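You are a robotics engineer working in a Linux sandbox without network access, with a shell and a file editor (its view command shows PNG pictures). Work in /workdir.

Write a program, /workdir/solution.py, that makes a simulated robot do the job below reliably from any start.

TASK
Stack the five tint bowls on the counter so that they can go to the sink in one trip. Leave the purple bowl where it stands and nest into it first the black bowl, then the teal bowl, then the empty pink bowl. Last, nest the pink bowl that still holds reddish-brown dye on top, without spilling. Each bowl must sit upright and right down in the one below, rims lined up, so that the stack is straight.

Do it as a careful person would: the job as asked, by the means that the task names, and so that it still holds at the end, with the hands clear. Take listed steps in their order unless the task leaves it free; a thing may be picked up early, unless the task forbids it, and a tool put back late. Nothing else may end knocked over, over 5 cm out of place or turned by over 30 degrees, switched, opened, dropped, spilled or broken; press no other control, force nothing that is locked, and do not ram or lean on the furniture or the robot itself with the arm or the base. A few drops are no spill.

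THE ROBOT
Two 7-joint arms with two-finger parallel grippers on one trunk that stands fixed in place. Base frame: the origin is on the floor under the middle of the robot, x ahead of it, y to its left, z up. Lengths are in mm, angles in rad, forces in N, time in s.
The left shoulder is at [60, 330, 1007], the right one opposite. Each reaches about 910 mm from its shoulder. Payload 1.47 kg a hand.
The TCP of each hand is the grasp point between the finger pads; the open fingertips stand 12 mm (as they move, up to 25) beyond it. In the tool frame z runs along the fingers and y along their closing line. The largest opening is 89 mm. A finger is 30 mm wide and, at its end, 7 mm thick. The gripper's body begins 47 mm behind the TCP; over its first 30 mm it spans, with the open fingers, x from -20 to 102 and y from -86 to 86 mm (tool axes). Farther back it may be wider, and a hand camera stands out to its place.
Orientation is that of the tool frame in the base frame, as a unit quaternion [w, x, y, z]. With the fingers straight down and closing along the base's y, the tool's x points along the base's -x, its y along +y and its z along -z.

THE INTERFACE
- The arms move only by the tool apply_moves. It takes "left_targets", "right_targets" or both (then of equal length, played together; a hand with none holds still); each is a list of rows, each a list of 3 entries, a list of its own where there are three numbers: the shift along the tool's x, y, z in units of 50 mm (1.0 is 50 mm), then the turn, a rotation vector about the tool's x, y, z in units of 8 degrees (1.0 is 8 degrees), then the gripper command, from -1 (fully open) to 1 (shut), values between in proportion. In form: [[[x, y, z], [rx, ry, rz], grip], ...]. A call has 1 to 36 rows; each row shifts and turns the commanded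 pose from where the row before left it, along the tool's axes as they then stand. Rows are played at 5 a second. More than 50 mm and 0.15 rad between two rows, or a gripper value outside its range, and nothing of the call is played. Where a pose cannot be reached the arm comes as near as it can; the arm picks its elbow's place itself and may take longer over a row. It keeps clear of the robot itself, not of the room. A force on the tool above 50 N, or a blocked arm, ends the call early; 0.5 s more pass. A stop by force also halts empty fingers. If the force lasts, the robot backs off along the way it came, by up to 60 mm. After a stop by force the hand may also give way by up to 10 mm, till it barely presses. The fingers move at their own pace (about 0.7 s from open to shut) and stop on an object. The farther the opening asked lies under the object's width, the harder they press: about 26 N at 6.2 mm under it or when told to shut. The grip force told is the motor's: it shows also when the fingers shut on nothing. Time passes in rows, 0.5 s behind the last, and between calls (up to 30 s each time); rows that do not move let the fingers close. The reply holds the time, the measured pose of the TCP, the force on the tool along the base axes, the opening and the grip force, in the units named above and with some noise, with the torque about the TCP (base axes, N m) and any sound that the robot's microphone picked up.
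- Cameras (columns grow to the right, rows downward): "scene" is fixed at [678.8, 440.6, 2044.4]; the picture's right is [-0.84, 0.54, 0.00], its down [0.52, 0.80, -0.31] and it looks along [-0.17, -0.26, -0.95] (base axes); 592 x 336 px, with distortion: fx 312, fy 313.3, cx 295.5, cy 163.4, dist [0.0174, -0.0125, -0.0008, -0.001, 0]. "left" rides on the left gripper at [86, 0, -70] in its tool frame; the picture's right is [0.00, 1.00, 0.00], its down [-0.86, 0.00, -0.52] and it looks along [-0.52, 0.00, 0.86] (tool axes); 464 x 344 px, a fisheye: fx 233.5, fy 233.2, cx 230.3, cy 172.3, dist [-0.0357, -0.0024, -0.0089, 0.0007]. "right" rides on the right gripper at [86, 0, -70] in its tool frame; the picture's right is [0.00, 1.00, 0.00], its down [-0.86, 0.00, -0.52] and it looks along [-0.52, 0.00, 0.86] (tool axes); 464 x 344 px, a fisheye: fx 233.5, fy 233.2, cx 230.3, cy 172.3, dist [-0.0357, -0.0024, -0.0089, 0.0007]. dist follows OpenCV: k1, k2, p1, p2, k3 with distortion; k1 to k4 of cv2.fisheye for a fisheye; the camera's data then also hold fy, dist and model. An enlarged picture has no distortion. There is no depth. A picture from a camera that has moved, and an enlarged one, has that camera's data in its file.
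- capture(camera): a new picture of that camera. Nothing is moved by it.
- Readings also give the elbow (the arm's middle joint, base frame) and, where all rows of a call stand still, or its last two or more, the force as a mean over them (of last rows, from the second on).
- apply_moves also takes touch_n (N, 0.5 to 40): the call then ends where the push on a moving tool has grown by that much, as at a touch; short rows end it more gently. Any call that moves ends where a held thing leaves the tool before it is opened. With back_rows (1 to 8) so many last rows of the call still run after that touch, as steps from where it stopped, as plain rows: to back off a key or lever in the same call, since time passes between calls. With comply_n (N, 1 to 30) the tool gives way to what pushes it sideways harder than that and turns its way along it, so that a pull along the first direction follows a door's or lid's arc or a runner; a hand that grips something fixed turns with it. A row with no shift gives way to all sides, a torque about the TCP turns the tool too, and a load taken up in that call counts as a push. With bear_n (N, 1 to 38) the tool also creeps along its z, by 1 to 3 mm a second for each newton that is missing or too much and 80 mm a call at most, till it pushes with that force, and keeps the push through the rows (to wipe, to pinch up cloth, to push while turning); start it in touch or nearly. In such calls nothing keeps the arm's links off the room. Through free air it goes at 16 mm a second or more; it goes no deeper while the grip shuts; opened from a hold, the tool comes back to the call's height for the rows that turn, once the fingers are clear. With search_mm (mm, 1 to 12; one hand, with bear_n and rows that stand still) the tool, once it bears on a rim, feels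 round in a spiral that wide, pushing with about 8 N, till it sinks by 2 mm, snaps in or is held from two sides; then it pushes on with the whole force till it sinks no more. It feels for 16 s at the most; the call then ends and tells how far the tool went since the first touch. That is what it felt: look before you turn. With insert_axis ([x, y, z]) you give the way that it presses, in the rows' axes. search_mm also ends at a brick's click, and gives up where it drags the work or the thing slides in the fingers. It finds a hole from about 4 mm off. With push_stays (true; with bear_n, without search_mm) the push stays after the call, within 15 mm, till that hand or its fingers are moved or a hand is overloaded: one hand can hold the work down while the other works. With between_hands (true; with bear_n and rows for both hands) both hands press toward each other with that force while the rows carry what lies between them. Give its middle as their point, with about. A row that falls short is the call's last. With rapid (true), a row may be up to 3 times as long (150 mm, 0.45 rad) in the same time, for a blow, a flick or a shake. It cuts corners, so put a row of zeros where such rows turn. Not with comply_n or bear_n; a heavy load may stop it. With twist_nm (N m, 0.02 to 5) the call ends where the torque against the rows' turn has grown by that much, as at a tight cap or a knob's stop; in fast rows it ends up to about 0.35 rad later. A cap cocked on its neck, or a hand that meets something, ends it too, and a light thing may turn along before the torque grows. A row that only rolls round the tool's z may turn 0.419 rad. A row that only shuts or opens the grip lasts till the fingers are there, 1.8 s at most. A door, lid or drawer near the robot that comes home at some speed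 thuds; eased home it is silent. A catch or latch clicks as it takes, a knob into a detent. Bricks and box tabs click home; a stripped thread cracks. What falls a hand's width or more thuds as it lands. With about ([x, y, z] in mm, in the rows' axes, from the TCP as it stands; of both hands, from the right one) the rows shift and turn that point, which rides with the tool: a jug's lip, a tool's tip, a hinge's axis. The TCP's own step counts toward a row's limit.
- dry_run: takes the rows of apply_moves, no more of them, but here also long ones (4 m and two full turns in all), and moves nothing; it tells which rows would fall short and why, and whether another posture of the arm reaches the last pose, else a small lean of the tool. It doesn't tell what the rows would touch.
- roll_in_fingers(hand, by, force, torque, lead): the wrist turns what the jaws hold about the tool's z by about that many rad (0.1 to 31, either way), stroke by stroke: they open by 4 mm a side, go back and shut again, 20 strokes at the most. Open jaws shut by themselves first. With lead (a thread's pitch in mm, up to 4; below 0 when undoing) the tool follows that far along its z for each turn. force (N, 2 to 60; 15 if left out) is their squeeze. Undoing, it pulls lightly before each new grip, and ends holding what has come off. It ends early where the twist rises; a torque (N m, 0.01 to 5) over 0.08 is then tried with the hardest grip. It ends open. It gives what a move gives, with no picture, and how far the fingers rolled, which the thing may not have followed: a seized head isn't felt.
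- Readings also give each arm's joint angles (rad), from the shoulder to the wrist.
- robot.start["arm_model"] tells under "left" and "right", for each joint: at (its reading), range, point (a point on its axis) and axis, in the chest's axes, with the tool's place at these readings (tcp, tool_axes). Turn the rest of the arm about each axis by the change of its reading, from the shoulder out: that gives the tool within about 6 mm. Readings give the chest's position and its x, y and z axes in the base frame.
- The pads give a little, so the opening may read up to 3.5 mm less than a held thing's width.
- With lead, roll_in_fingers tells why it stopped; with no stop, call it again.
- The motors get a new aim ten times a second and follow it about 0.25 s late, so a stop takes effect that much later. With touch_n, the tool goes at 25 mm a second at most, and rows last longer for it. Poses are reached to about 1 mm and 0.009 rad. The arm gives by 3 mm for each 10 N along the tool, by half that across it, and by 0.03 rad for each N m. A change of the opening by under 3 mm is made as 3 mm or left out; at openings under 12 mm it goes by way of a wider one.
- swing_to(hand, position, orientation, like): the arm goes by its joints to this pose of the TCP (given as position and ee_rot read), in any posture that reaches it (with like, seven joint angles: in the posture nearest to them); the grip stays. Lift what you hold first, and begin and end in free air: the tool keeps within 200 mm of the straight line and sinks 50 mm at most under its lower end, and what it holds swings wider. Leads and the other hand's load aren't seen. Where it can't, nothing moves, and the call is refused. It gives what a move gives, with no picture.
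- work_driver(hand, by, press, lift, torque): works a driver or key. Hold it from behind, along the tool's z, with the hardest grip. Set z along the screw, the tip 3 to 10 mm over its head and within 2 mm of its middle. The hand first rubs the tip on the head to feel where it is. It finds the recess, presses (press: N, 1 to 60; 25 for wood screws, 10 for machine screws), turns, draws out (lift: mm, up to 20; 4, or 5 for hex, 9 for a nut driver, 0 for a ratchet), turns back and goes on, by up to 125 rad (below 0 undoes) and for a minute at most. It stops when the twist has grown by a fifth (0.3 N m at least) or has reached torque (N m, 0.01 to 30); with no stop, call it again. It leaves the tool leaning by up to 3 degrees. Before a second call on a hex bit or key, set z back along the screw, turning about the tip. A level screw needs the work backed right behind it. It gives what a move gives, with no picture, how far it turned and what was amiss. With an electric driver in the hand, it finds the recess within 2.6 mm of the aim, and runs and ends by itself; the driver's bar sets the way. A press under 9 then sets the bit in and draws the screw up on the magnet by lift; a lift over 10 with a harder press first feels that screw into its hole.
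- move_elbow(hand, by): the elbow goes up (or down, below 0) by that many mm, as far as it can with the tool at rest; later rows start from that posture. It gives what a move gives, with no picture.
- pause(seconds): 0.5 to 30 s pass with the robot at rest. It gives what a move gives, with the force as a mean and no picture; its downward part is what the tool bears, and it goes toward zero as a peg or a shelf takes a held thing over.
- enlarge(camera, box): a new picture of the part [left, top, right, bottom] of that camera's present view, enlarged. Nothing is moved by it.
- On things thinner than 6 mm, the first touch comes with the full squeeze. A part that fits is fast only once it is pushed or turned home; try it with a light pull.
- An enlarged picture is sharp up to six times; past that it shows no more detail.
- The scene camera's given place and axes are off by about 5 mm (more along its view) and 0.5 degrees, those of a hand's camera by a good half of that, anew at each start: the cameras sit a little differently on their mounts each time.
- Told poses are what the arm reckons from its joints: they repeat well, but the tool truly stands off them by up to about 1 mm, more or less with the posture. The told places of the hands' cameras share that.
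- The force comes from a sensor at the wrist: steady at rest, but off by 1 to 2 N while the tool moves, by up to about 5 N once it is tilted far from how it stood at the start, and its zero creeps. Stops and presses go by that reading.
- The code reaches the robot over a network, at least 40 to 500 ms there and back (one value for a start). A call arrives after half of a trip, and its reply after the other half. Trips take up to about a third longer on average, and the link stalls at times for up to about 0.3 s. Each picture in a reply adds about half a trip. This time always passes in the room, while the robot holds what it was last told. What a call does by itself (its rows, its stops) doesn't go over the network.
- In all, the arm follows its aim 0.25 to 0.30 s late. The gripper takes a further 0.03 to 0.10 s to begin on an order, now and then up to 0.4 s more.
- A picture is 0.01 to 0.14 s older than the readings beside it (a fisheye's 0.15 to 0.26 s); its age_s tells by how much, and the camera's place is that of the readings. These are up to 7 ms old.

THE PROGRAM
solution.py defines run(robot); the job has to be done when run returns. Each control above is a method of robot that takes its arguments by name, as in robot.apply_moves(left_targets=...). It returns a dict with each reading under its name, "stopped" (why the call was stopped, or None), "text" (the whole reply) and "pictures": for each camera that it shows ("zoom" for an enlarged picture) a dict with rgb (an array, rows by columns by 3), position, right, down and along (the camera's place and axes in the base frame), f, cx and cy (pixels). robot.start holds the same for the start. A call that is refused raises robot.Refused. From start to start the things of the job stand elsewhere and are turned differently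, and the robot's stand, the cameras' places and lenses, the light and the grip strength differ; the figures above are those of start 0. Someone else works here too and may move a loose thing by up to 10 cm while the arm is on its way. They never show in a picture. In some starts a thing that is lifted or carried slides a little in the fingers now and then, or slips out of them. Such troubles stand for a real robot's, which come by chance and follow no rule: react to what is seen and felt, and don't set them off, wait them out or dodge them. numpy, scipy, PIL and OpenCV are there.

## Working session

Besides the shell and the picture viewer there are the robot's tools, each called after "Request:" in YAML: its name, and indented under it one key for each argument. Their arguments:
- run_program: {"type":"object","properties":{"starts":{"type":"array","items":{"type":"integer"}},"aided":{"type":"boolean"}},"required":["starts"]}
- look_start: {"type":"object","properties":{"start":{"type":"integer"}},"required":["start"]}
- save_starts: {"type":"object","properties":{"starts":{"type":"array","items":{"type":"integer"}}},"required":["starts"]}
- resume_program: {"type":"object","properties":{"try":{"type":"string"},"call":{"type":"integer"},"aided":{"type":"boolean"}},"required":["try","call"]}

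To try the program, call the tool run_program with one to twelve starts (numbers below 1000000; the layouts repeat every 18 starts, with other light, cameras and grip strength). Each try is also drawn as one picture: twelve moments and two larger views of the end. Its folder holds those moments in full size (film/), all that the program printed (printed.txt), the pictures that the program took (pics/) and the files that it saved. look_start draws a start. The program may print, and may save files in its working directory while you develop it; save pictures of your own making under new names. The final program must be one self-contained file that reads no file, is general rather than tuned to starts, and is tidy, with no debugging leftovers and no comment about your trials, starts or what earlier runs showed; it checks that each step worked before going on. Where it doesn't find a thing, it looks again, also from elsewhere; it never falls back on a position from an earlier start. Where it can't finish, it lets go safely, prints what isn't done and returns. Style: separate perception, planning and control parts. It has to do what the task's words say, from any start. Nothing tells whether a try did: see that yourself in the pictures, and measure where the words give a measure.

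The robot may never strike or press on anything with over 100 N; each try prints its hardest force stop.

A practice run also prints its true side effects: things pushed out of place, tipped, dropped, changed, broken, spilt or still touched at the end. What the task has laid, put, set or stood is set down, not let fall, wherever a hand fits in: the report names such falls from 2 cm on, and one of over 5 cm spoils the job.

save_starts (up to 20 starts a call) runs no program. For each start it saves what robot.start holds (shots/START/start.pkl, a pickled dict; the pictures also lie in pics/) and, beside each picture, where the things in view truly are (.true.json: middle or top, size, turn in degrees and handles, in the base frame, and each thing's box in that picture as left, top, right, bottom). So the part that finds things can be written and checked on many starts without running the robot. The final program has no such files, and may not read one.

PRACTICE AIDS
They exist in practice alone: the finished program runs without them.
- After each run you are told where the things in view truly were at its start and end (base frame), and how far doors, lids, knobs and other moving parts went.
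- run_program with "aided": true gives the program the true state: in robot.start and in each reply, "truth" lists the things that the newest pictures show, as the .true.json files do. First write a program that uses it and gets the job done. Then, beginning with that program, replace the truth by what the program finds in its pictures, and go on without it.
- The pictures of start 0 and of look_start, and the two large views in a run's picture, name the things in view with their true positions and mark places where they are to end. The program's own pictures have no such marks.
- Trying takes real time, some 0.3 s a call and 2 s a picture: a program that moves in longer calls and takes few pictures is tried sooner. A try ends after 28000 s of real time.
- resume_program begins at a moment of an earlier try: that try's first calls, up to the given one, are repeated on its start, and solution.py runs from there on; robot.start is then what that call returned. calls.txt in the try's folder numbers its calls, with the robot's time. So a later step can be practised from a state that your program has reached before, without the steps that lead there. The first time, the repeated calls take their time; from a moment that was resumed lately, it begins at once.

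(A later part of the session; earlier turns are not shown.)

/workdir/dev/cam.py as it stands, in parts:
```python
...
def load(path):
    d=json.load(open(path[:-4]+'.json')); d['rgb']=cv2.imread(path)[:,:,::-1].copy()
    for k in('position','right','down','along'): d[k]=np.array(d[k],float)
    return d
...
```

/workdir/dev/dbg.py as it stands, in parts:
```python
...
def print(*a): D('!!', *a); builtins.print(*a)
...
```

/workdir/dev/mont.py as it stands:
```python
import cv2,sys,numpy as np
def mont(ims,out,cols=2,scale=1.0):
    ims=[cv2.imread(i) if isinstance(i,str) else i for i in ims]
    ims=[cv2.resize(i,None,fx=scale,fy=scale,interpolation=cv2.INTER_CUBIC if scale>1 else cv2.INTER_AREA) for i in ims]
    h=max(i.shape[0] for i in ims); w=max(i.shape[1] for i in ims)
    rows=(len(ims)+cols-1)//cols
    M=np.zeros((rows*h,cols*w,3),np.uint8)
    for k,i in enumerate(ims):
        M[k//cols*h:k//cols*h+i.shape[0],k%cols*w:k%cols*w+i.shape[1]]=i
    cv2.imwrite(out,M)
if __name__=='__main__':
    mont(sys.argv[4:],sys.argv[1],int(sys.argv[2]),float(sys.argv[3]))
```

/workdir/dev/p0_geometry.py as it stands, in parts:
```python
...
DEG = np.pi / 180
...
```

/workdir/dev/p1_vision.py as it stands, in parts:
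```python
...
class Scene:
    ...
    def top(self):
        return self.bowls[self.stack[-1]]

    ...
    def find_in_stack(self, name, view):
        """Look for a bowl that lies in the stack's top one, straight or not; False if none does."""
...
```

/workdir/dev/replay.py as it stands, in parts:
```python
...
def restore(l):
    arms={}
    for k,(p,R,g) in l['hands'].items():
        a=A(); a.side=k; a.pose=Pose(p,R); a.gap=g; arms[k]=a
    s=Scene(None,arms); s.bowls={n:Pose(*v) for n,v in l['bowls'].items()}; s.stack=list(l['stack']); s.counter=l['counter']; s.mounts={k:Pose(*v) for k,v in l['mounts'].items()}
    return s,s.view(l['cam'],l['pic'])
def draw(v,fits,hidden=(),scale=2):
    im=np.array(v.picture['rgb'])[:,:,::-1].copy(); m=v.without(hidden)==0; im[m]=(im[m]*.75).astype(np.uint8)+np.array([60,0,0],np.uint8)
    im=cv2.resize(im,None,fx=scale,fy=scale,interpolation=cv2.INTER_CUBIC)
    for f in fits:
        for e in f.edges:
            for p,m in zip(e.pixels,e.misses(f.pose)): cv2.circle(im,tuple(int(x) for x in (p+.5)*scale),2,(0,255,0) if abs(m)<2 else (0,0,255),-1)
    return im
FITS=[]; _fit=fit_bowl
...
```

```bash
cd /workdir && cat dev/p4_job.py; cat dev/dbg.py; cat dev/ed.py dev/replay.py dev/showpics.py dev/sum.sh
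```

```text
ATTEMPTS = 12
MAX_LEGS = 20
HOVER = 10.0
TOUCH = 3.0
BUMP = 6.0


@dataclass
class Hold:
    """A bowl in the fingers: the tool's pose in the bowl's frame, and where the bowl was taken."""
    name: str
    grip: Pose
    origin: Pose
    hanging: bool = False


class Job:
    """The steps of the job.  One arm works at a time, while the other waits and watches the stack."""

    def __init__(self, robot):
        self.arms = {side: Arm(robot, side) for side in SHOULDERS}
        self.scene = Scene(robot, self.arms)
        self.first_view = self.scene.view("scene", robot.start["pictures"]["scene"])
        self.arm, self.idle = self.arms.values()
        self.hold = None

    # ------------------------------------------------------------------ looking

    @property
    def safe_height(self):
        """Where an empty hand passes over the whole stack."""
        return self.scene.counter + 4 * NEST_STEP + HEIGHT + 65

    def park(self, arm):
        middle = self.scene.bowls["purple"].p if "purple" in self.scene.bowls else WORK_MIDDLE
        pose = park_pose(arm.side, np.array([*middle[:2], self.scene.counter]))
        if arm.pose.distance(pose) > 30 or arm.pose.angle(pose) > 10 * DEG:
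            arm.travel(pose, self.safe_height)

    def use(self, side):
        self.arm = self.arms[side]
        self.idle = next(arm for arm in self.arms.values() if arm is not self.arm)
        self.park(self.idle)

    def look_from(self, pose):
        self.arm.travel(pose, self.safe_height)
        return self.scene.view(self.arm.side)

    def look_around(self, place=None):
        """Views of a place from close by, then of the whole counter from every camera."""
        if place is not None:
            for roll in (0, 50 * DEG):
                yield self.look_from(view_pose(self.arm.side, place + HEIGHT * UP, 38 * DEG, roll, 230))
        for side in self.arms:
            self.use(side)
            self.park(self.arm)
            yield self.scene.view("scene")
            for pose in lookouts(side, self.scene.counter):
                yield self.look_from(pose)

    def side_for(self, bowl):
        """The arm on a bowl's side of the stack."""
        return "left" if bowl.p[1] > self.scene.top.p[1] else "right"

    def survey(self):
        """Find the five bowls, and fit the cameras to them."""
        scene = self.scene
        for arm in self.arms.values():
            arm.move(Pose([340, SHOULDERS[arm.side][1], scene.counter + 300], arm.pose.R))
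        if not any(map(scene.discover, chain([self.first_view], self.look_around()))):
            raise Trouble("not all five bowls were found")
        views = [self.first_view]
        for _ in range(3):
            for side in self.arms:
                self.use(side)
                outward = np.sign(SHOULDERS[side][1])
                target = min(scene.loose(None), key=lambda bowl: abs(bowl.p[1] - scene.top.p[1] - 190 * outward))
                views += [self.look_from(pose) for pose in survey_poses(side, target.p + HEIGHT * UP)]
                self.park(self.arm)
                views.append(scene.view(side))
            if scene.calibrate(views) and scene.tell_dye(views):
                return
            views = list(self.look_around())
        raise Trouble("the bowls couldn't be made out well enough")

    def relocate(self, name):
        """Find a bowl, or the stack, and its handle again, from as many places as it takes."""
        scene = self.scene
        place = scene.bowls[name].p
        if flat_distance(place, scene.top.p) > 2 * RIM_RADIUS:
            self.use(self.side_for(scene.bowls[name]))
        for view in self.look_around(place):
            scene.update(view, but=name)
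            if name not in scene.stack and view.pixel_size(scene.top) < 1.5 and scene.find_in_stack(name, view):
                return
            if scene.follow(name, view, span=300) and name not in scene.unsure:
                return
        raise Trouble(f"the {name} bowl can't be found standing upright")

    # ------------------------------------------------------------------ handling

    def plan(self, name):
        """Choose an arm, and how it takes the bowl: to carry it, or else to turn it first."""
        scene = self.scene
        bowl = scene.bowls[name]
        sides = [self.side_for(bowl)]
        if abs(bowl.p[1] - scene.top.p[1]) < 100:
            sides = [self.arm.side, self.idle.side]
        for planner in (plan_pick,) if over(bowl, scene.top) else (plan_pick, plan_turn):
            for side in sides:
                if plan := planner(side, bowl, scene.stacked(), scene.loose(name)):
                    self.use(side)
                    return plan
        raise Trouble(f"no grip on the {name} bowl is within reach")

    def approach(self, name, plan):
        """Bring the open fingers to the bowl, after a last look from close by."""
        scene, arm = self.scene, self.arm
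        planned = scene.bowls[name]
        arm.unwind(self.safe_height)
        arm.order_gap(plan.gap)
        view = self.look_from((planned @ plan.grip).backed(APPROACH))
        scene.update(view, but=name)
        found = scene.find_in_stack(name, view) if over(planned, scene.top) else scene.follow(name, view)
        if not found or not (scene.aim_at_handle(name, view) or isinstance(plan, Turn)):
            raise Trouble(f"the {name} bowl isn't as it was seen before")
        bowl = scene.bowls[name]
        if bowl.distance(planned) > 15 or bowl.angle(planned) > 15 * DEG:
            raise Trouble(f"the {name} bowl has moved")
        tool = bowl @ plan.grip
        arm.settle(tool.backed(APPROACH))
        if arm.creep(tool, BUMP):
            raise Trouble(f"the fingers met the {name} bowl too early")
        arm.settle(tool)

    def grasp(self, name, plan, least, most):
        self.approach(name, plan)
        self.arm.set_gap(0)
        if not least < self.arm.gap < most:
            raise Trouble(f"the fingers missed the {name} bowl")
        self.hold = Hold(name, plan.grip, self.scene.bowls[name])

    def release(self):
        self.hold = None
        self.arm.set_gap(OPEN_TO_RELEASE)
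        self.arm.move(self.arm.pose.backed(APPROACH), 80.0)

    def turn(self, name, plan):
        """Turn a bowl on the spot, lifted just clear of the counter."""
        scene, arm = self.scene, self.arm
        self.grasp(name, plan, 1.5, 12)
        bowl = scene.bowls[name]
        path = [Pose.upright(bowl.p, bowl.heading + angle) for angle in np.linspace(0, plan.angle, 30)]
        arm.move(arm.pose.raised(TURN_HEIGHT), 40.0)
        arm.follow([pose.raised(TURN_HEIGHT) @ plan.grip for pose in path], 100.0, 0.45)
        arm.creep(arm.pose.raised(-TURN_HEIGHT - 1), TOUCH, 1.5)
        scene.bowls[name] = path[-1]
        self.release()
        view = scene.view(arm.side)
        if not scene.follow(name, view):
            raise Trouble(f"the {name} bowl isn't where it was turned")
        scene.aim_at_handle(name, view)

    def pick(self, name, plan):
        """Take a bowl by its handle, note how it lies in the fingers, and lift it."""
        scene, arm = self.scene, self.arm
        self.grasp(name, plan, HANDLE_WIDTH - 4, HANDLE_WIDTH + 3)
        bowl = scene.measure_grasped(name, scene.view(arm.side), arm.pose)
        if bowl is None:
            raise Trouble(f"the {name} bowl isn't seen in the fingers")
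        self.hold.grip = bowl.inverse() @ arm.pose
        arm.move(arm.pose.raised(CARRY_HEIGHT), 60.0)

    def held_pose(self):
        return self.arm.pose @ self.hold.grip.inverse()

    def check_hold(self):
        """Look at the carried bowl and what stands around it; True if it has slid in the fingers."""
        scene, arm, hold = self.scene, self.arm, self.hold
        if abs(arm.gap - HANDLE_WIDTH) > 6:
            raise Trouble(f"the {hold.name} bowl slipped out of the fingers")
        view = scene.view(arm.side)
        bowl = scene.measure_carried(hold.name, view, arm.pose, hold.grip)
        if bowl is None or bowl.tilt > 25 * DEG:
            hold.hanging = True
            raise Trouble(f"the {hold.name} bowl has swung down in the fingers")
        grip = bowl.inverse() @ arm.pose
        slid = grip.angle(hold.grip) > 1.0 * DEG or grip.distance(hold.grip) > 4
        if slid:
            hold.grip = grip
        scene.bowls[hold.name] = self.held_pose()
        scene.update(view, but=hold.name)
        return slid

    def check_stack(self):
        """Look at the stack with whichever camera the carried bowl leaves a clear view."""
        scene, bowl = self.scene, self.held_pose()
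        if over(bowl, scene.top):
            scene.follow("purple", scene.view(self.idle.side))
        if is_low(bowl, scene.counter) or "purple" in scene.unsure:
            scene.update(scene.view("scene"), but=self.hold.name)
        if "purple" in scene.unsure:
            raise Trouble("the stack isn't where it stood")

    def obstacles(self):
        return self.scene.stacked() + self.scene.loose(self.hold.name)

    def path_to(self, goal):
        return carry_path(self.held_pose(), goal, self.hold.grip, self.obstacles(), self.scene.counter)

    def carry_along(self, path):
        self.arm.follow([pose @ self.hold.grip for pose in path], 110.0, 0.4)

    def bring_over_stack(self):
        """Carry the bowl, level, to above its seat, with a look after each leg of the way."""
        scene = self.scene
        for _ in range(MAX_LEGS):
            self.check_hold()
            self.check_stack()
            bowl = self.held_pose()
            seat = plan_seat(self.arm.side, self.hold.grip, scene.stacked(), scene.loose(self.hold.name))
            if seat is None:
                raise Trouble(f"the {self.arm.side} arm can't reach the stack with this grip")
            if flat_distance(bowl.p, seat.pose.p) < 5 and bowl.angle(seat.pose) < 5 * DEG:
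                return seat.pose
            self.carry_along(first_leg(self.path_to(seat.pose), scene.counter))
        raise Trouble(f"the {self.hold.name} bowl didn't come to rest over the stack")

    def lower_into(self, seat):
        """Lower the bowl till the stack takes it, level and all the way down."""
        arm, hold = self.arm, self.hold
        for _ in range(5):
            arm.settle(Pose([*seat.p[:2], max(self.held_pose().p[2], seat.p[2] + HOVER)], seat.R) @ hold.grip)
            bumped = arm.creep(seat.raised(HOVER) @ hold.grip, TOUCH)
            if self.check_hold() or bumped:
                arm.move(arm.pose.raised(HOVER * bumped), 60.0)
                continue
            arm.settle(seat.raised(HOVER) @ hold.grip)
            touched = arm.creep(seat.raised(-8) @ hold.grip, TOUCH, 1.5)
            if not self.check_hold() and touched and self.held_pose().p[2] < seat.p[2] + 5:
                return
            arm.move(arm.pose.raised(HOVER), 60.0)
        raise Trouble(f"the {hold.name} bowl doesn't go down into the stack")

    def put_back(self):
        """Set down what is held, where it came from if the arm can, and draw the hand back."""
        arm, hold, counter = self.arm, self.hold, self.scene.counter
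        if hold and arm.gap > 1.5:
            with suppress(Trouble):
                if hold.hanging:
                    arm.follow(righting_path(arm.pose, hold.grip, hold.origin, self.obstacles()), 70.0)
                elif flat_distance(self.held_pose().p, hold.origin.p) > 10:
                    self.carry_along(self.path_to(hold.origin))
            with suppress(Trouble):
                arm.creep(arm.pose.raised(counter - 4 - self.held_pose().p[2]), TOUCH)
        if hold:
            self.scene.bowls[hold.name] = self.held_pose()
        with suppress(Trouble):
            self.release()

    # ------------------------------------------------------------------ the job

    def advance(self, name, tolerance):
        """Take the next step with a bowl: turn it, or nest it and see that it sits."""
        scene = self.scene
        scene.update(scene.view("scene"), but=name if name in scene.unsure else None)
        for other in ("purple", name):
            if other in scene.unsure:
                self.relocate(other)
        plan = self.plan(name)
        if isinstance(plan, Turn):
            self.turn(name, plan)
            return
        self.pick(name, plan)
        seat = self.bring_over_stack()
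        self.lower_into(seat)
        self.release()
        if not scene.find_in_stack(name, scene.view(self.arm.side)):
            raise Trouble(f"the {name} bowl isn't seen in the stack")
        bowl = scene.bowls[name]
        if bowl.tilt < 3.5 * DEG * tolerance and bowl.distance(seat) < 6 * tolerance:
            scene.enter_stack(name, seat.heading)

    def nest(self, name):
        for attempt in range(ATTEMPTS):
            try:
                self.advance(name, 1 + attempt / ATTEMPTS)
            except Trouble as trouble:
                print(f"Trying again: {trouble}.")
                self.put_back()
                self.scene.lose(name)
            if name in self.scene.stack:
                return
        raise Trouble(f"the {name} bowl couldn't be nested")

    def finish(self):
        """Take both hands clear."""
        for arm in (self.arm, self.idle):
            with suppress(Trouble):
                self.park(arm)


def run(robot):
    job = Job(robot)
    try:
        job.survey()
        for name in list(COLOURS)[1:]:
            job.nest(name)
        print("The five bowls are stacked.")
    except Trouble as trouble:
        left = [name for name in COLOURS if name not in job.scene.stack]
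        print(f"Not done: {trouble}. Still to nest: {', '.join(left)}.")
    job.finish()


# ---------------- development logging (not part of the final program) ----------------
import pickle, builtins, traceback
_f = open('dbg.txt', 'w'); np.set_printoptions(suppress=True, precision=1)
def D(*a): builtins.print(*a, file=_f, flush=True)
def print(*a): D('!!', *a); builtins.print(*a)
LOG = []; TR = {}; CLK = [0]; INFO = {}
def truth_in(r, scene):
    for t in r.get('truth') or []:
        if t['name'] == 'purple tint bowl' and 'top' in t: TR['purple'] = Pose.upright(np.array(t['top']) - 4 * UP, t['yaw'] * DEG)
        if 'centre' in t and t['name'].endswith('tint bowl') and not t['name'].startswith('purple'):
            c = np.array(t['centre']) - 18.5 * unit(t['yaw'] * DEG) - 31 * UP; n = t['name'].split()[0]
            if n == 'pink' and 'dye' in TR and 'pink' in TR:
                if flat_distance(TR['dye'].p, TR['pink'].p) < 20 or flat_distance(c, TR['pink'].p) < 20:
                    if c[2] > TR['pink'].p[2] + 6 and 'pink' in scene.stack: n = 'dye'
                elif 'pink' in scene.stack or np.linalg.norm(c - TR['dye'].p) < 30: n = 'dye'
            elif n == 'pink' and c[1] < 0: n = 'dye'
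            TR[n] = Pose.upright(c, t['yaw'] * DEG); INFO[n] = (t['tilt'], t['foot_top_z'])
class Proxy:
    def __init__(s, robot): s.r = robot; s.start = robot.start; s.Refused = robot.Refused; s.scene = None; s.last = None
    def capture(s, camera):
        r = s.r.capture(camera=camera); truth_in(r, s.scene); s.last = r
        LOG.append(dict(cam=camera, pic=r['pictures'][camera], truth=r.get('truth'), bowls={n: (v.p, v.R) for n, v in s.scene.bowls.items()},
                        true={n: (v.p, v.heading) for n, v in TR.items()}, stack=list(s.scene.stack), counter=s.scene.counter,
                        mounts={k: (m.p, m.R) for k, m in s.scene.mounts.items()}, hands={k: (a.pose.p, a.pose.R, a.gap) for k, a in s.scene.arms.items()}))
        D(f'      pic {len(LOG) - 1} {camera} t={CLK[0]}')
        return r
    def apply_moves(s, **k):
        r = s.r.apply_moves(**k); CLK[0] = r['clock']
        side = 'left' if 'left_targets' in k else 'right'; q = np.array(r[side + '_joint angles'])
        if 'out of reach' in r['text']: D('      SHORT', side, q, [l for l in r['text'].split('\n') if 'out of reach' in l])
        D('      q', side, q, r['clock'])
        if r['stopped']:
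            side = 'left' if 'left_targets' in k else 'right'
            D('      stop:', r['stopped'][:60], np.array(r[side + '_position']), np.array(r[side + '_force']), r[side + '_finger_gap'])
        return r
    def swing_to(s, **k):
        r = s.r.swing_to(**k); CLK[0] = r['clock']; D('      SWING', k['hand'], np.array(r[k['hand'] + '_joint angles']), r['clock']); return r
def err(n, pose):
    if n not in TR: return ''
    return f"{n} err {pose.p - TR[n].p} {wrap(pose.heading - TR[n].heading) / DEG:.1f} tilt {pose.tilt / DEG:.1f}/{INFO.get(n, ['?'])[0]}"
def hook(cls, name, after):
    f = getattr(cls, name)
    def g(self, *a, **k):
        r = f(self, *a, **k); after(self, r, *a); return r
    setattr(cls, name, g)
hook(Scene, 'calibrate', lambda s, r, v: [D('calibrate', r, round(s.counter, 1), s.unsure)] + [D('   ', k, m.p, rotation_vector(m.R) / DEG * 10) for k, m in s.mounts.items()])
hook(Scene, 'tell_dye', lambda s, r, v: [D('tell_dye', r, {n: [round(x) for x in (floor_hue_shift(w, s.bowls[n]) for w in v) if x is not None] for n in ('pink', 'dye')})] + [D('   ', err(n, b)) for n, b in s.bowls.items()])
hook(Job, 'plan', lambda s, r, n: D('==', n, s.arm.side, type(r).__name__, round(getattr(r, 'angle', 0) / DEG), round(np.arccos(-r.grip.R[2, 2]) / DEG)))
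hook(Job, 'approach', lambda s, r, n, p: D('   approach', err(n, s.scene.bowls[n])))
hook(Job, 'grasp', lambda s, r, n, *a: D('   gap', s.arm.gap))
hook(Job, 'turn', lambda s, r, n, p: D('   turned', err(n, s.scene.bowls[n])))
hook(Job, 'check_hold', lambda s, r: D('   hold', 'SLID' if r else '', err(s.hold.name, s.held_pose()), 'lean', round(np.arccos(-s.hold.grip.R[2, 2]) / DEG, 1), 'z', round(s.held_pose().p[2] - s.scene.top.p[2], 1)))
hook(Job, 'bring_over_stack', lambda s, r: D('   over', err(s.scene.stack[-1], s.scene.top), 'rel', round(wrap(r.heading - TR[s.scene.stack[-1]].heading) / DEG) if TR else ''))
hook(Scene, 'find_in_stack', lambda s, r, n, v: D('   in stack', r, err(n, s.bowls[n]), s.bowls[n].p - s.top.p, s.bowls[n].R.T @ UP / DEG))
hook(Scene, 'enter_stack', lambda s, r, n, h: D('   STACK', [(k, (TR[k].p - TR['purple'].p).round(1).tolist(), INFO.get(k, [0])[0]) for k in s.stack] if TR else s.stack))
_follow = Scene.follow
def follow(self, name, view, span=130):
    old = self.bowls[name]; r = _follow(self, name, view, span); new = self.bowls[name]
    if name == 'purple' and (view.name == 'scene' or r): D('      stack seen' if r else '      stack NOT seen', view.name, err(name, new))
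    if old.distance(new) > 3 or old.angle(new) > 3 * DEG: D('      MOVED?', name, view.name, new.p - old.p, round(old.angle(new) / DEG), err(name, new))
    return r
Scene.follow = follow
_init = Scene.__init__
def init(self, robot, arms): _init(self, robot, arms); robot.scene = self; truth_in(robot.start, self)
Scene.__init__ = init
_run = run
def run(robot):
    LOG.append(dict(cam='scene', pic=robot.start['pictures']['scene'], hands={}))
    try: _run(Proxy(robot))
    except Exception: D(traceback.format_exc()); raise
    finally: D('end', CLK[0]); pickle.dump(LOG, open('log.pkl', 'wb'))
def sub(path, old, new):
    s=open(path).read(); assert s.count(old)==1,(path,old,s.count(old)); open(path,'w').write(s.replace(old,new))
G,V,P,A,J=[f'/workdir/dev/{n}.py' for n in('p0_geometry','p1_vision','p2_planning','p3_arm','p4_job')]
import pickle,sys,time,glob
sys.path.insert(0,'dev')
exec(''.join(open(f'dev/{n}.py').read() for n in('p0_geometry','p1_vision','p2_planning','p3_arm','p4_job')))
from mont import mont
np.set_printoptions(precision=1,suppress=True,linewidth=200)
class A: pass
def restore(l):
    arms={}
    for k,(p,R,g) in l['hands'].items():
        a=A(); a.side=k; a.pose=Pose(p,R); a.gap=g; arms[k]=a
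    s=Scene(None,arms); s.bowls={n:Pose(*v) for n,v in l['bowls'].items()}; s.stack=list(l['stack']); s.counter=l['counter']; s.mounts={k:Pose(*v) for k,v in l['mounts'].items()}
    return s,s.view(l['cam'],l['pic'])
def draw(v,fits,hidden=(),scale=2):
    im=np.array(v.picture['rgb'])[:,:,::-1].copy(); m=v.without(hidden)==0; im[m]=(im[m]*.75).astype(np.uint8)+np.array([60,0,0],np.uint8)
    im=cv2.resize(im,None,fx=scale,fy=scale,interpolation=cv2.INTER_CUBIC)
    for f in fits:
        for e in f.edges:
            for p,m in zip(e.pixels,e.misses(f.pose)): cv2.circle(im,tuple(int(x) for x in (p+.5)*scale),2,(0,255,0) if abs(m)<2 else (0,0,255),-1)
    return im
FITS=[]; _fit=fit_bowl
def fit_bowl(view,shapes,guess,spread,hidden=(),**k):
    f=_fit(view,shapes,guess,spread,hidden,**k); FITS.append((f,hidden)); return f
if __name__=='__main__':
    ims=[]
    for arg in sys.argv[1:]:
        run_,i,n=arg.split(':'); l=pickle.load(open(f'runs/{run_}/log.pkl','rb'))[int(i)]; s,v=restore(l); FITS.clear(); old=s.bowls[n]
        r=s.follow(n,v); print(arg,r,s.bowls[n].p-old.p,[(f.count,round(f.share,2),f.pose.p-old.p) for f,_ in FITS])
        im=draw(v,[FITS[0][0]],FITS[0][1],4); c=(v.project(old.apply(40*UP))*4).astype(int); c=np.clip(c,(330,300),np.array(im.shape[1::-1])-(330,300))
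        ims.append(im[c[1]-300:c[1]+300,c[0]-330:c[0]+330])
    mont(ims,'pics/a.png',3)
import pickle,sys,numpy as np
sys.path.insert(0,'dev')
from mont import mont
L=pickle.load(open(f'runs/{sys.argv[1]}/log.pkl','rb'))
ims=[np.array(L[int(i)]['pic']['rgb'])[:,:,::-1].copy() for i in sys.argv[2:]]
mont(ims,'pics/a.png',2,1.5)
for d in runs/$1_start*; do echo "== $d"; grep -E "SLID|Trying|Not done|NOT|MOVED|SHORT|SWING|Trace|left the" $d/dbg.txt | cut -c1-150; grep STACK $d/dbg.txt | tail -1; done
```

```bash
cd /workdir && grep -v "      q " runs/015_start33/dbg.txt | awk '/== pink/{c++} c>=1' | head -90 | cut -c1-200
```

```text
== pink left Turn 130 20
      SWING left [ 0.   0.2 -0.   1.3 -0.   1.7  0. ] 236.9
      pic 46 left t=240.7
   approach pink err [-0.1 -1.1 -0.7] -0.6 tilt 0.0/0
   gap 4.5
      stop: stopped in row 4 (left hand): the force on the tool changed  [570.7 431.  964.2] [ 0.8  0.1 -0.2] 4.5
      pic 47 left t=264.2
   turned pink err [ 1.  -0.3 -0.7] -0.6 tilt 0.0/0
      pic 48 scene t=264.2
      stack seen scene purple err [-0.6  0.1 -0.7] -0.0 tilt 0.0/?
== pink left Pick 0 45
      SWING left [-0.   0.2  0.1  1.3 -0.   1.7  0. ] 270.8
      pic 49 left t=275.0
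   approach pink err [ 1.2 -0.2 -0.7] 0.1 tilt 0.0/0
   gap 24.0
      pic 50 left t=282.2
      pic 51 left t=284.0
   hold  pink err [ 1.1 -1.1 -1.4] 0.1 tilt 0.1/0 lean 44.9 z -6.7
      pic 52 scene t=284.0
      stack seen scene purple err [-0.6  0.1 -0.7] -0.0 tilt 0.0/?
      pic 53 left t=289.8
   hold  pink err [-0.1 -1.1 -1.7] -0.4 tilt 0.2/0 lean 44.9 z -3.0
      pic 54 scene t=289.8
      stack seen scene purple err [-0.6  0.1 -0.7] -0.0 tilt 0.0/?
      pic 55 left t=292.3
   hold  pink err [-0.3 -1.1 -1.2] 0.1 tilt 0.4/1 lean 44.9 z 57.6
      pic 56 left t=294.5
   hold  pink err [-1.3 -1.2 -1.4] -0.5 tilt 0.1/0 lean 44.9 z 87.3
      pic 57 left t=296.5
   hold  pink err [-0.2 -0.6 -1.3] 0.1 tilt 0.1/0 lean 44.9 z 88.4
      pic 58 left t=298.2
   hold  pink err [-0.7 -1.1 -1.7] -0.2 tilt 0.1/0 lean 44.9 z 89.0
      pic 59 right t=298.2
      stack seen right purple err [-0.6  0.1 -0.7] -0.0 tilt 0.0/?
      pic 60 left t=300.1
   hold  pink err [-0.2 -0.3 -2.3] -0.1 tilt 0.4/0 lean 44.9 z 87.4
      pic 61 right t=300.1
      stack seen right purple err [-0.6  0.1 -0.7] -0.0 tilt 0.0/?
   over teal err [-0.4  0.3 -1.7] -0.0 tilt 0.0/1 rel -144
      pic 62 left t=305.7
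   hold  pink err [-1.1 -0.4 -1.7] -0.1 tilt 0.1/0 lean 44.9 z 24.0
      stop: stopped in row 10 (left hand): the force on the tool changed [ 590.6  128.7 1007. ] [ 0.5 -0.4  0.2] 24.0
      pic 63 left t=308.6
   hold  pink err [-0.3 -0.3 -2. ] -0.1 tilt 0.1/0 lean 44.9 z 13.7
      pic 64 left t=312.3
   in stack True pink err [ 1.4 25.5 18.1] 9.4 tilt 7.7/0 [ 1.6 26.3 33.8] [ 5.1  5.7 56.8]
      pic 65 scene t=312.3
      stack NOT seen scene purple err [-0.6  0.1 -0.7] -0.0 tilt 0.0/?
== pink left Pick 0 45
      SWING left [-0.   0.2  0.   1.3  0.   1.7  0. ] 317.8
      pic 66 left t=323.1
   in stack True pink err [ 0.1  0.1 -1.8] 0.1 tilt 1.0/0 [ 0.2  0.8 14. ] [-0.1  1.  57.3]
!! Trying again: the pink bowl has moved.
      pic 67 scene t=326.7
      stack NOT seen scene purple err [-0.6  0.1 -0.7] -0.0 tilt 0.0/?
      pic 68 left t=330.1
   in stack True pink err [ 0.  -0.5 -1.1] -0.7 tilt 1.7/0 [ 0.1  0.2 14.7] [-1.3  1.1 57.3]
== pink left Pick 0 45
      SWING left [-0.   0.2  0.   1.3 -0.   1.7  0. ] 334.1
      pic 69 left t=340.3
   in stack True pink err [ 2.2 28.8 19.4] 10.8 tilt 8.4/0 [ 2.3 29.5 35.1] [ 4.7  6.9 56.7]
!! Trying again: the pink bowl has moved.
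      pic 70 scene t=343.9
      stack NOT seen scene purple err [-0.6  0.1 -0.7] -0.0 tilt 0.0/?
      pic 71 left t=348.2
   in stack True pink err [ 0.3 -0.3 -1.2] -0.3 tilt 1.0/0 [ 0.5  0.4 14.5] [-0.6  0.7 57.3]
== pink left Pick 0 45
      SWING left [-0.   0.2  0.   1.3  0.   1.7 -0. ] 352.1
      pic 72 left t=358.3
   in stack True pink err [ 1.8 28.2 19.9] 11.2 tilt 8.6/0 [ 1.9 29.  35.6] [ 5.   7.  56.7]
!! Trying again: the pink bowl has moved.
      pic 73 scene t=361.9
      stack NOT seen scene purple err [-0.6  0.1 -0.7] -0.0 tilt 0.0/?
      pic 74 left t=366.2
   in stack True pink err [ 0.4 -0.2 -1.3] -0.3 tilt 0.9/0 [ 0.5  0.6 14.4] [-0.7  0.6 57.3]
== pink left Pick 0 45
      SWING left [-0.   0.2  0.   1.3 -0.   1.7  0. ] 370.6
      pic 75 left t=376.8
   in stack True pink err [ 1.6 27.7 19.2] 10.6 tilt 8.3/0 [ 1.7 28.4 35. ] [ 4.9  6.7 56.7]
!! Trying again: the pink bowl has moved.
      pic 76 scene t=380.5
      stack NOT seen scene purple err [-0.6  0.1 -0.7] -0.0 tilt 0.0/?
      pic 77 left t=384.7
   in stack True pink err [ 0.4 -0.6 -1.6] -0.6 tilt 0.9/0 [ 0.5  0.1 14.2] [-0.8  0.5 57.3]
== pink left Pick 0 45
      SWING left [-0.   0.2  0.   1.3 -0.   1.7  0. ] 388.7
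      pic 78 left t=394.9
   in stack True pink err [ 2.1 27.7 19.3] 10.7 tilt 8.3/0 [ 2.2 28.5 35. ] [ 4.8  6.7 56.7]
!! Trying again: the pink bowl has moved.
      pic 79 scene t=398.6
```

```bash
cd /workdir && grep -v "      q " runs/015_start27/dbg.txt | grep -B12 -A10 "swung" | cut -c1-200
```

```text
   approach black err [0.2 1.3 0.5] 0.0 tilt 0.0/0
   gap 24.1
      pic 14 left t=138.4
      pic 15 left t=140.9
   hold  black err [-0.4  0.4  0.4] -0.1 tilt 0.1/0 lean 45.0 z 20.9
      pic 16 scene t=140.9
      stack seen scene purple err [ 0.1 -1.5  0.5] 0.7 tilt 0.0/?
      pic 17 left t=144.4
   hold SLID black err [-1.6  3.2 -2.6] -0.4 tilt 7.2/8 lean 52.1 z 4.9
      pic 18 scene t=144.4
      stack seen scene purple err [ 0.1 -1.5  0.5] 0.7 tilt 0.0/?
      pic 19 left t=148.6
!! Trying again: the black bowl has swung down in the fingers.
      pic 20 scene t=166.7
      stack seen scene purple err [ 0.1 -0.5  0.5] 0.7 tilt 0.0/?
      pic 21 left t=171.1
      stack seen left purple err [ 0.1 -0.5  0.5] 0.7 tilt 0.0/?
   in stack False black err [-8.3 13.1  0.5] -0.6 tilt 0.0/0 [-57. 200.   0.] [ 0.   0.  57.3]
      MOVED? black left [  8.4 -12.8   0. ] 0 black err [0.1 0.3 0.5] -0.1 tilt 0.0/0
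== black left Pick 0 45
      SWING left [-0.   0.2  0.   1.3 -0.   1.7  0. ] 176.2
      pic 22 left t=181.3
   approach black err [-0.5  1.   0.5] -0.4 tilt 0.0/0
--
   approach pink err [ 0.2 -0.2  0.5] -0.1 tilt 0.0/0
   gap 24.1
      pic 68 left t=421.1
      pic 69 left t=423.5
   hold  pink err [-0.3 -0.4  0.1] -0.1 tilt 0.0/0 lean 45.3 z -6.4
      pic 70 scene t=423.5
      stack seen scene purple err [-0.6 -0.9  0.5] -0.3 tilt 0.0/?
      pic 71 left t=428.4
   hold  pink err [-0.3  0.   0.8] -0.5 tilt 0.3/0 lean 45.3 z 0.3
      pic 72 scene t=428.4
      stack seen scene purple err [-0.6 -0.9  0.5] -0.3 tilt 0.0/?
      pic 73 left t=432.2
!! Trying again: the pink bowl has swung down in the fingers.
      stop: stopped in row 2 (left hand): the force on the tool changed  [595.5 374.9 969.6] [-0.9  0.   1.9] 24.1
      pic 74 scene t=456.1
      stack seen scene purple err [-1.6  2.1  0.5] -1.3 tilt 0.0/?
      pic 75 left t=459.2
== pink left Pick 0 45
      SWING left [ 0.   0.2 -0.1  1.3  0.   1.7 -0. ] 463.9
      pic 76 left t=468.5
   approach pink err [-0.3 -1.   0.5] -0.1 tilt 0.0/0
   gap 24.1
      pic 77 left t=477.1
```

```bash
cd /workdir && cat > dev/t_stack.py <<'E'
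from replay import *
ims=[]
for arg in sys.argv[1:]:
    run_,i,n=arg.split(':'); l=pickle.load(open(f'runs/{run_}/log.pkl','rb'))[int(i)]; s,v=restore(l); FITS.clear()
    r=s.find_in_stack(n,v); print(arg,r,[(f.count,round(f.share,2),f.pose.p-s.top.p,round(f.pose.tilt/DEG,1)) for f,_ in FITS])
    for f,_ in FITS: ims.append(draw(v,[f],(),1.5))
mont(ims,'pics/a.png',3)
E
python3 dev/t_stack.py 015_start33:64:pink 015_start33:66:pink; cp pics/a.png pics/b.png; python3 dev/showpics.py 015_start27 17 19 71 73
```

```text
015_start33:64:pink True [(36, 0.72, array([ 1.6, 26.3, 33.8]), 7.7), (36, 0.72, array([ 2. , 24.9, 33. ]), 7.1), (35, 0.71, array([ 2.3, 23.6, 32.3]), 6.8)]
015_start33:66:pink True [(49, 1.0, array([ 0.2,  0.8, 14. ]), 1.0), (30, 0.71, array([11. , 20.9, 40.4]), 13.3), (31, 0.7, array([10.1, 23.1, 40.8]), 11.9)]
```

View /workdir/pics/b.png

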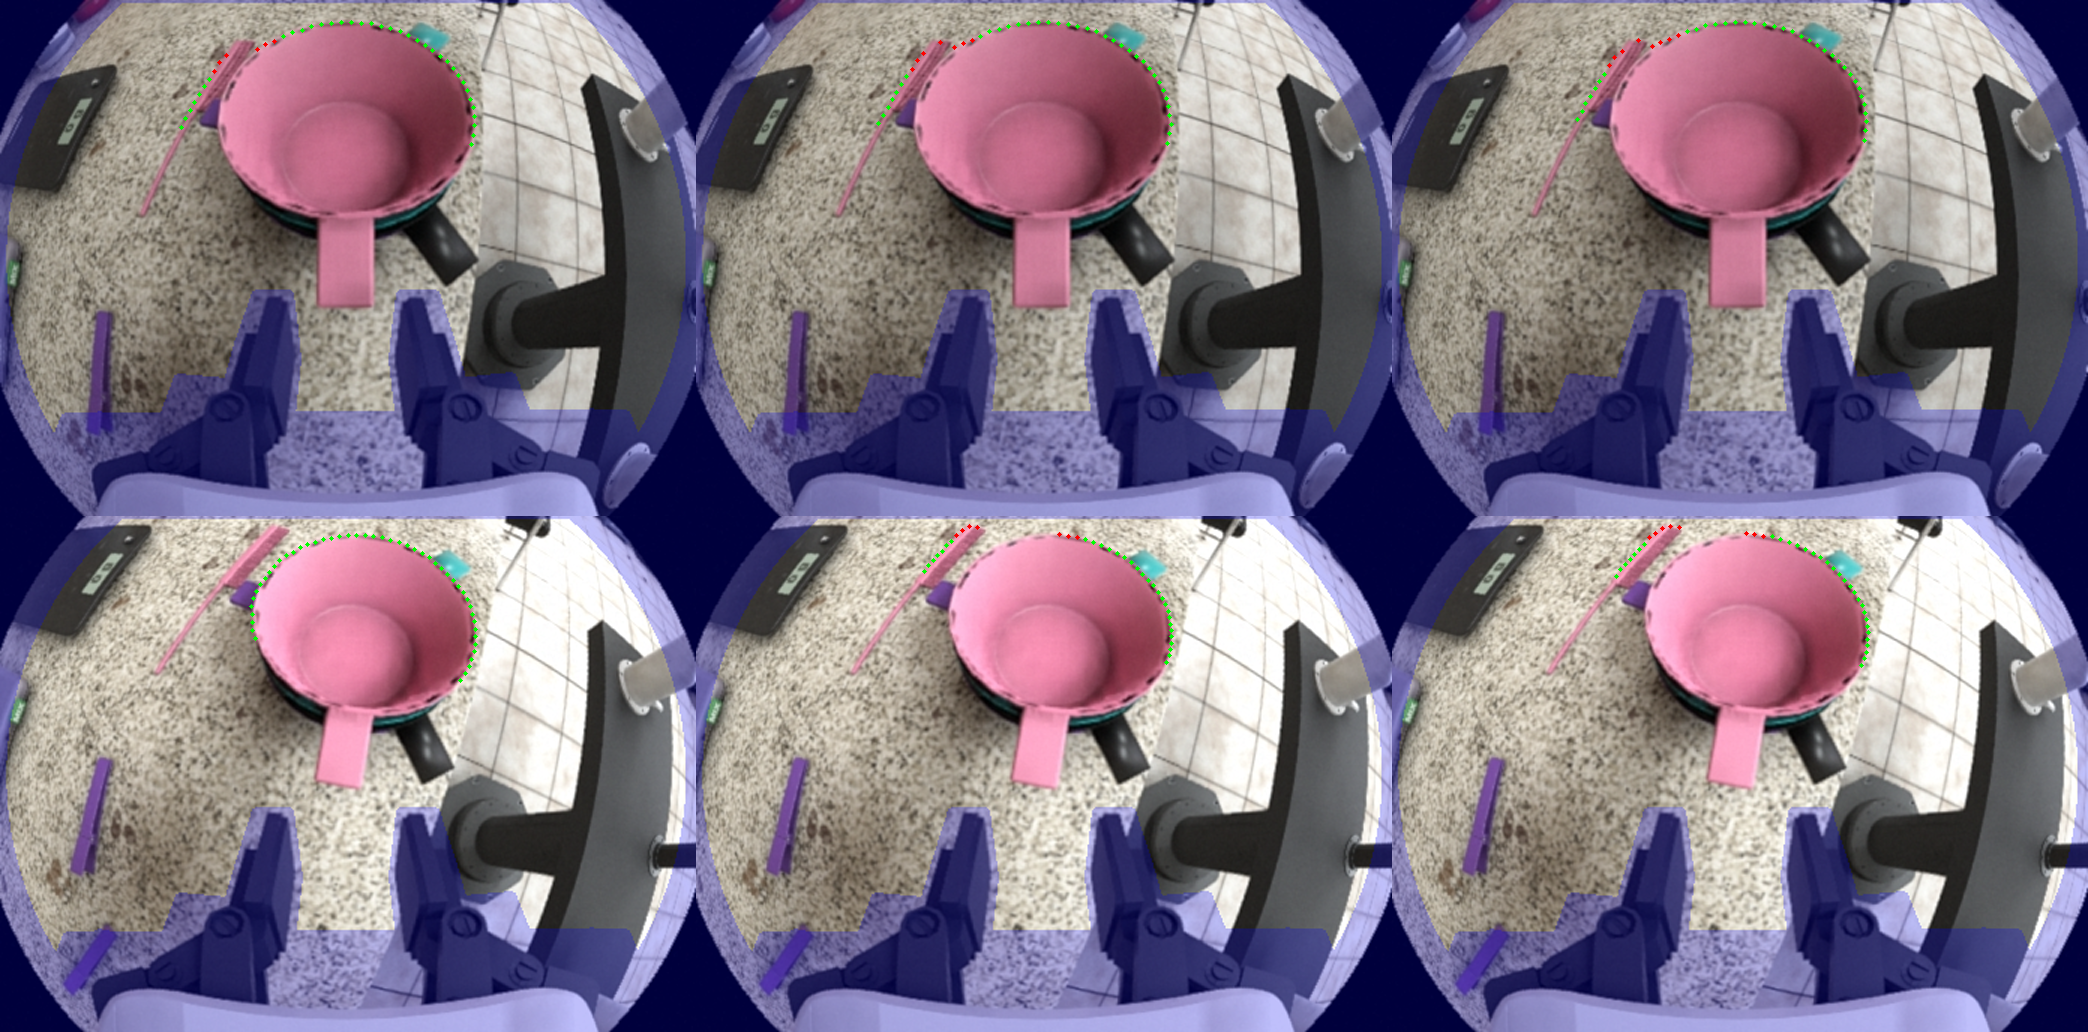

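View /workdir/pics/a.png

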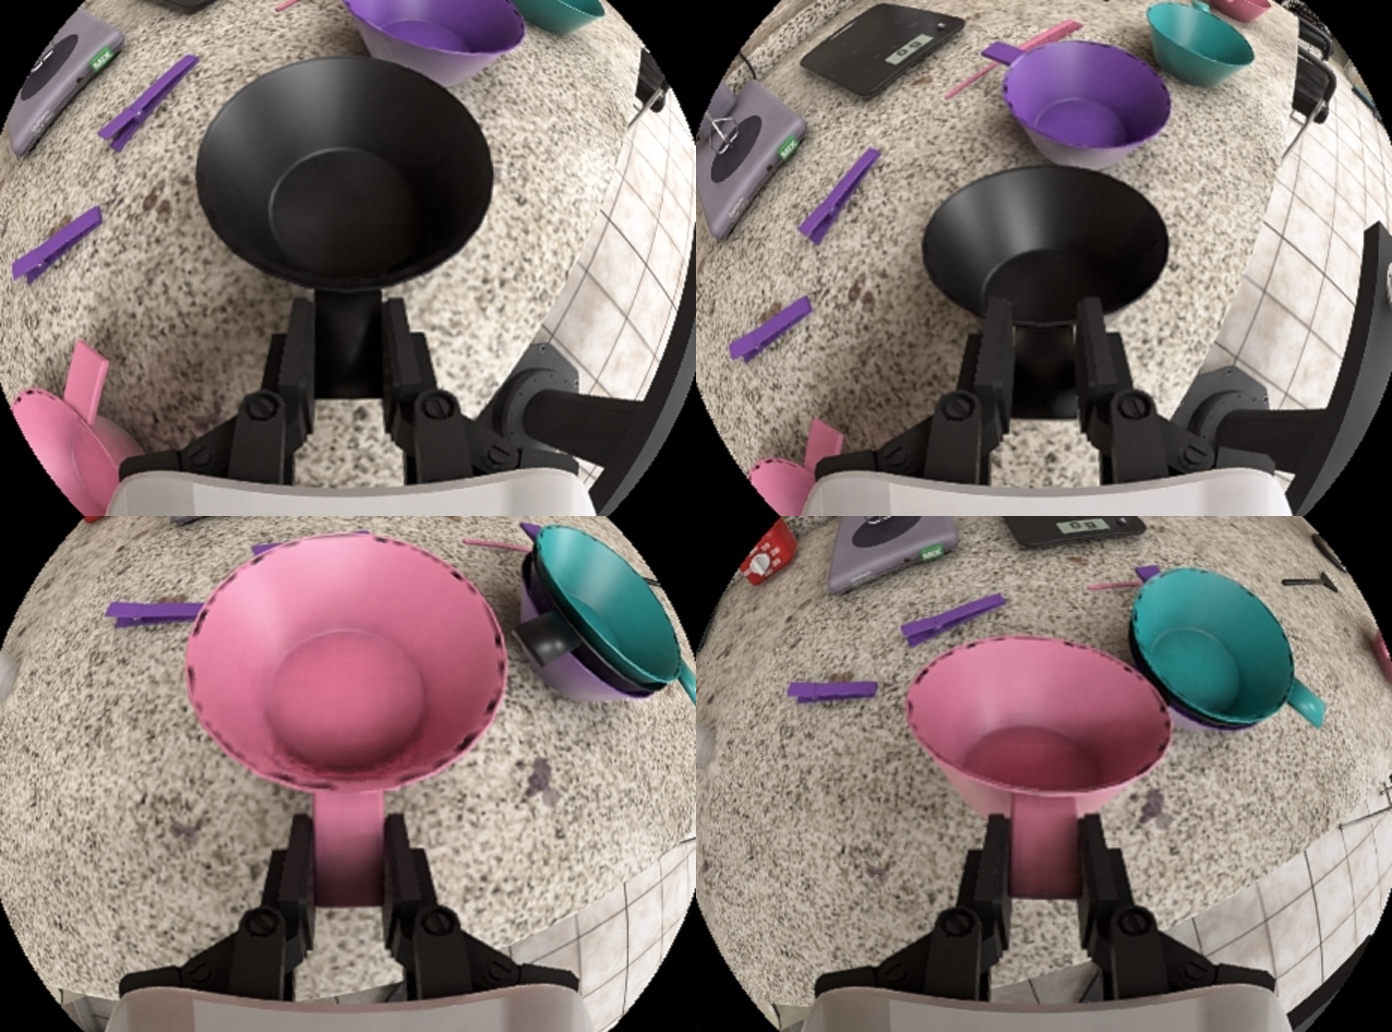

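```bash
cd /workdir && ls runs | sed 's/_start.*//' | uniq -c | tr '\n' ' '; echo; for b in black teal pink dye; do echo "$b: $(cat runs/*/dbg.txt | grep "SLID $b" | sed 's/.*tilt [0-9.]*\/\([0-9]*\) .*/\1/' | sort -n | uniq -c | awk '{printf "%s°x%s ",$2,$1}')"; done; grep -hE "swung|left the tool|slipped" runs/*/dbg.txt | grep '!!' | cut -c1-70 | sort | uniq -c; grep -lE "swung|left the tool|slipped" runs/*/dbg.txt
```

```text
      1 002       1 003       1 004       6 005      12 006       1 007       3 008       4 009       1 010       1 011       1 012       4 013       1 014      12 015 
black: 2°x3 3°x3 4°x2 5°x1 8°x1 
teal: 0°x3 1°x2 2°x3 3°x4 4°x5 
pink: 1°x1 2°x5 3°x6 4°x3 5°x2 6°x1 10°x1 11°x1 
dye: 0°x3 1°x3 2°x5 3°x2 4°x1 5°x1 6°x1 7°x2 
      1 !! Trying again: the black bowl has swung down in the fingers.
      1 !! Trying again: the pink bowl has swung down in the fingers.
      1 !! Trying again: the right arm was stopped: stopped in row 6 (right ha
      1 !! the teal bowl has swung down in the fingers
runs/014_start12/dbg.txt
runs/015_start19/dbg.txt
runs/015_start27/dbg.txt
```

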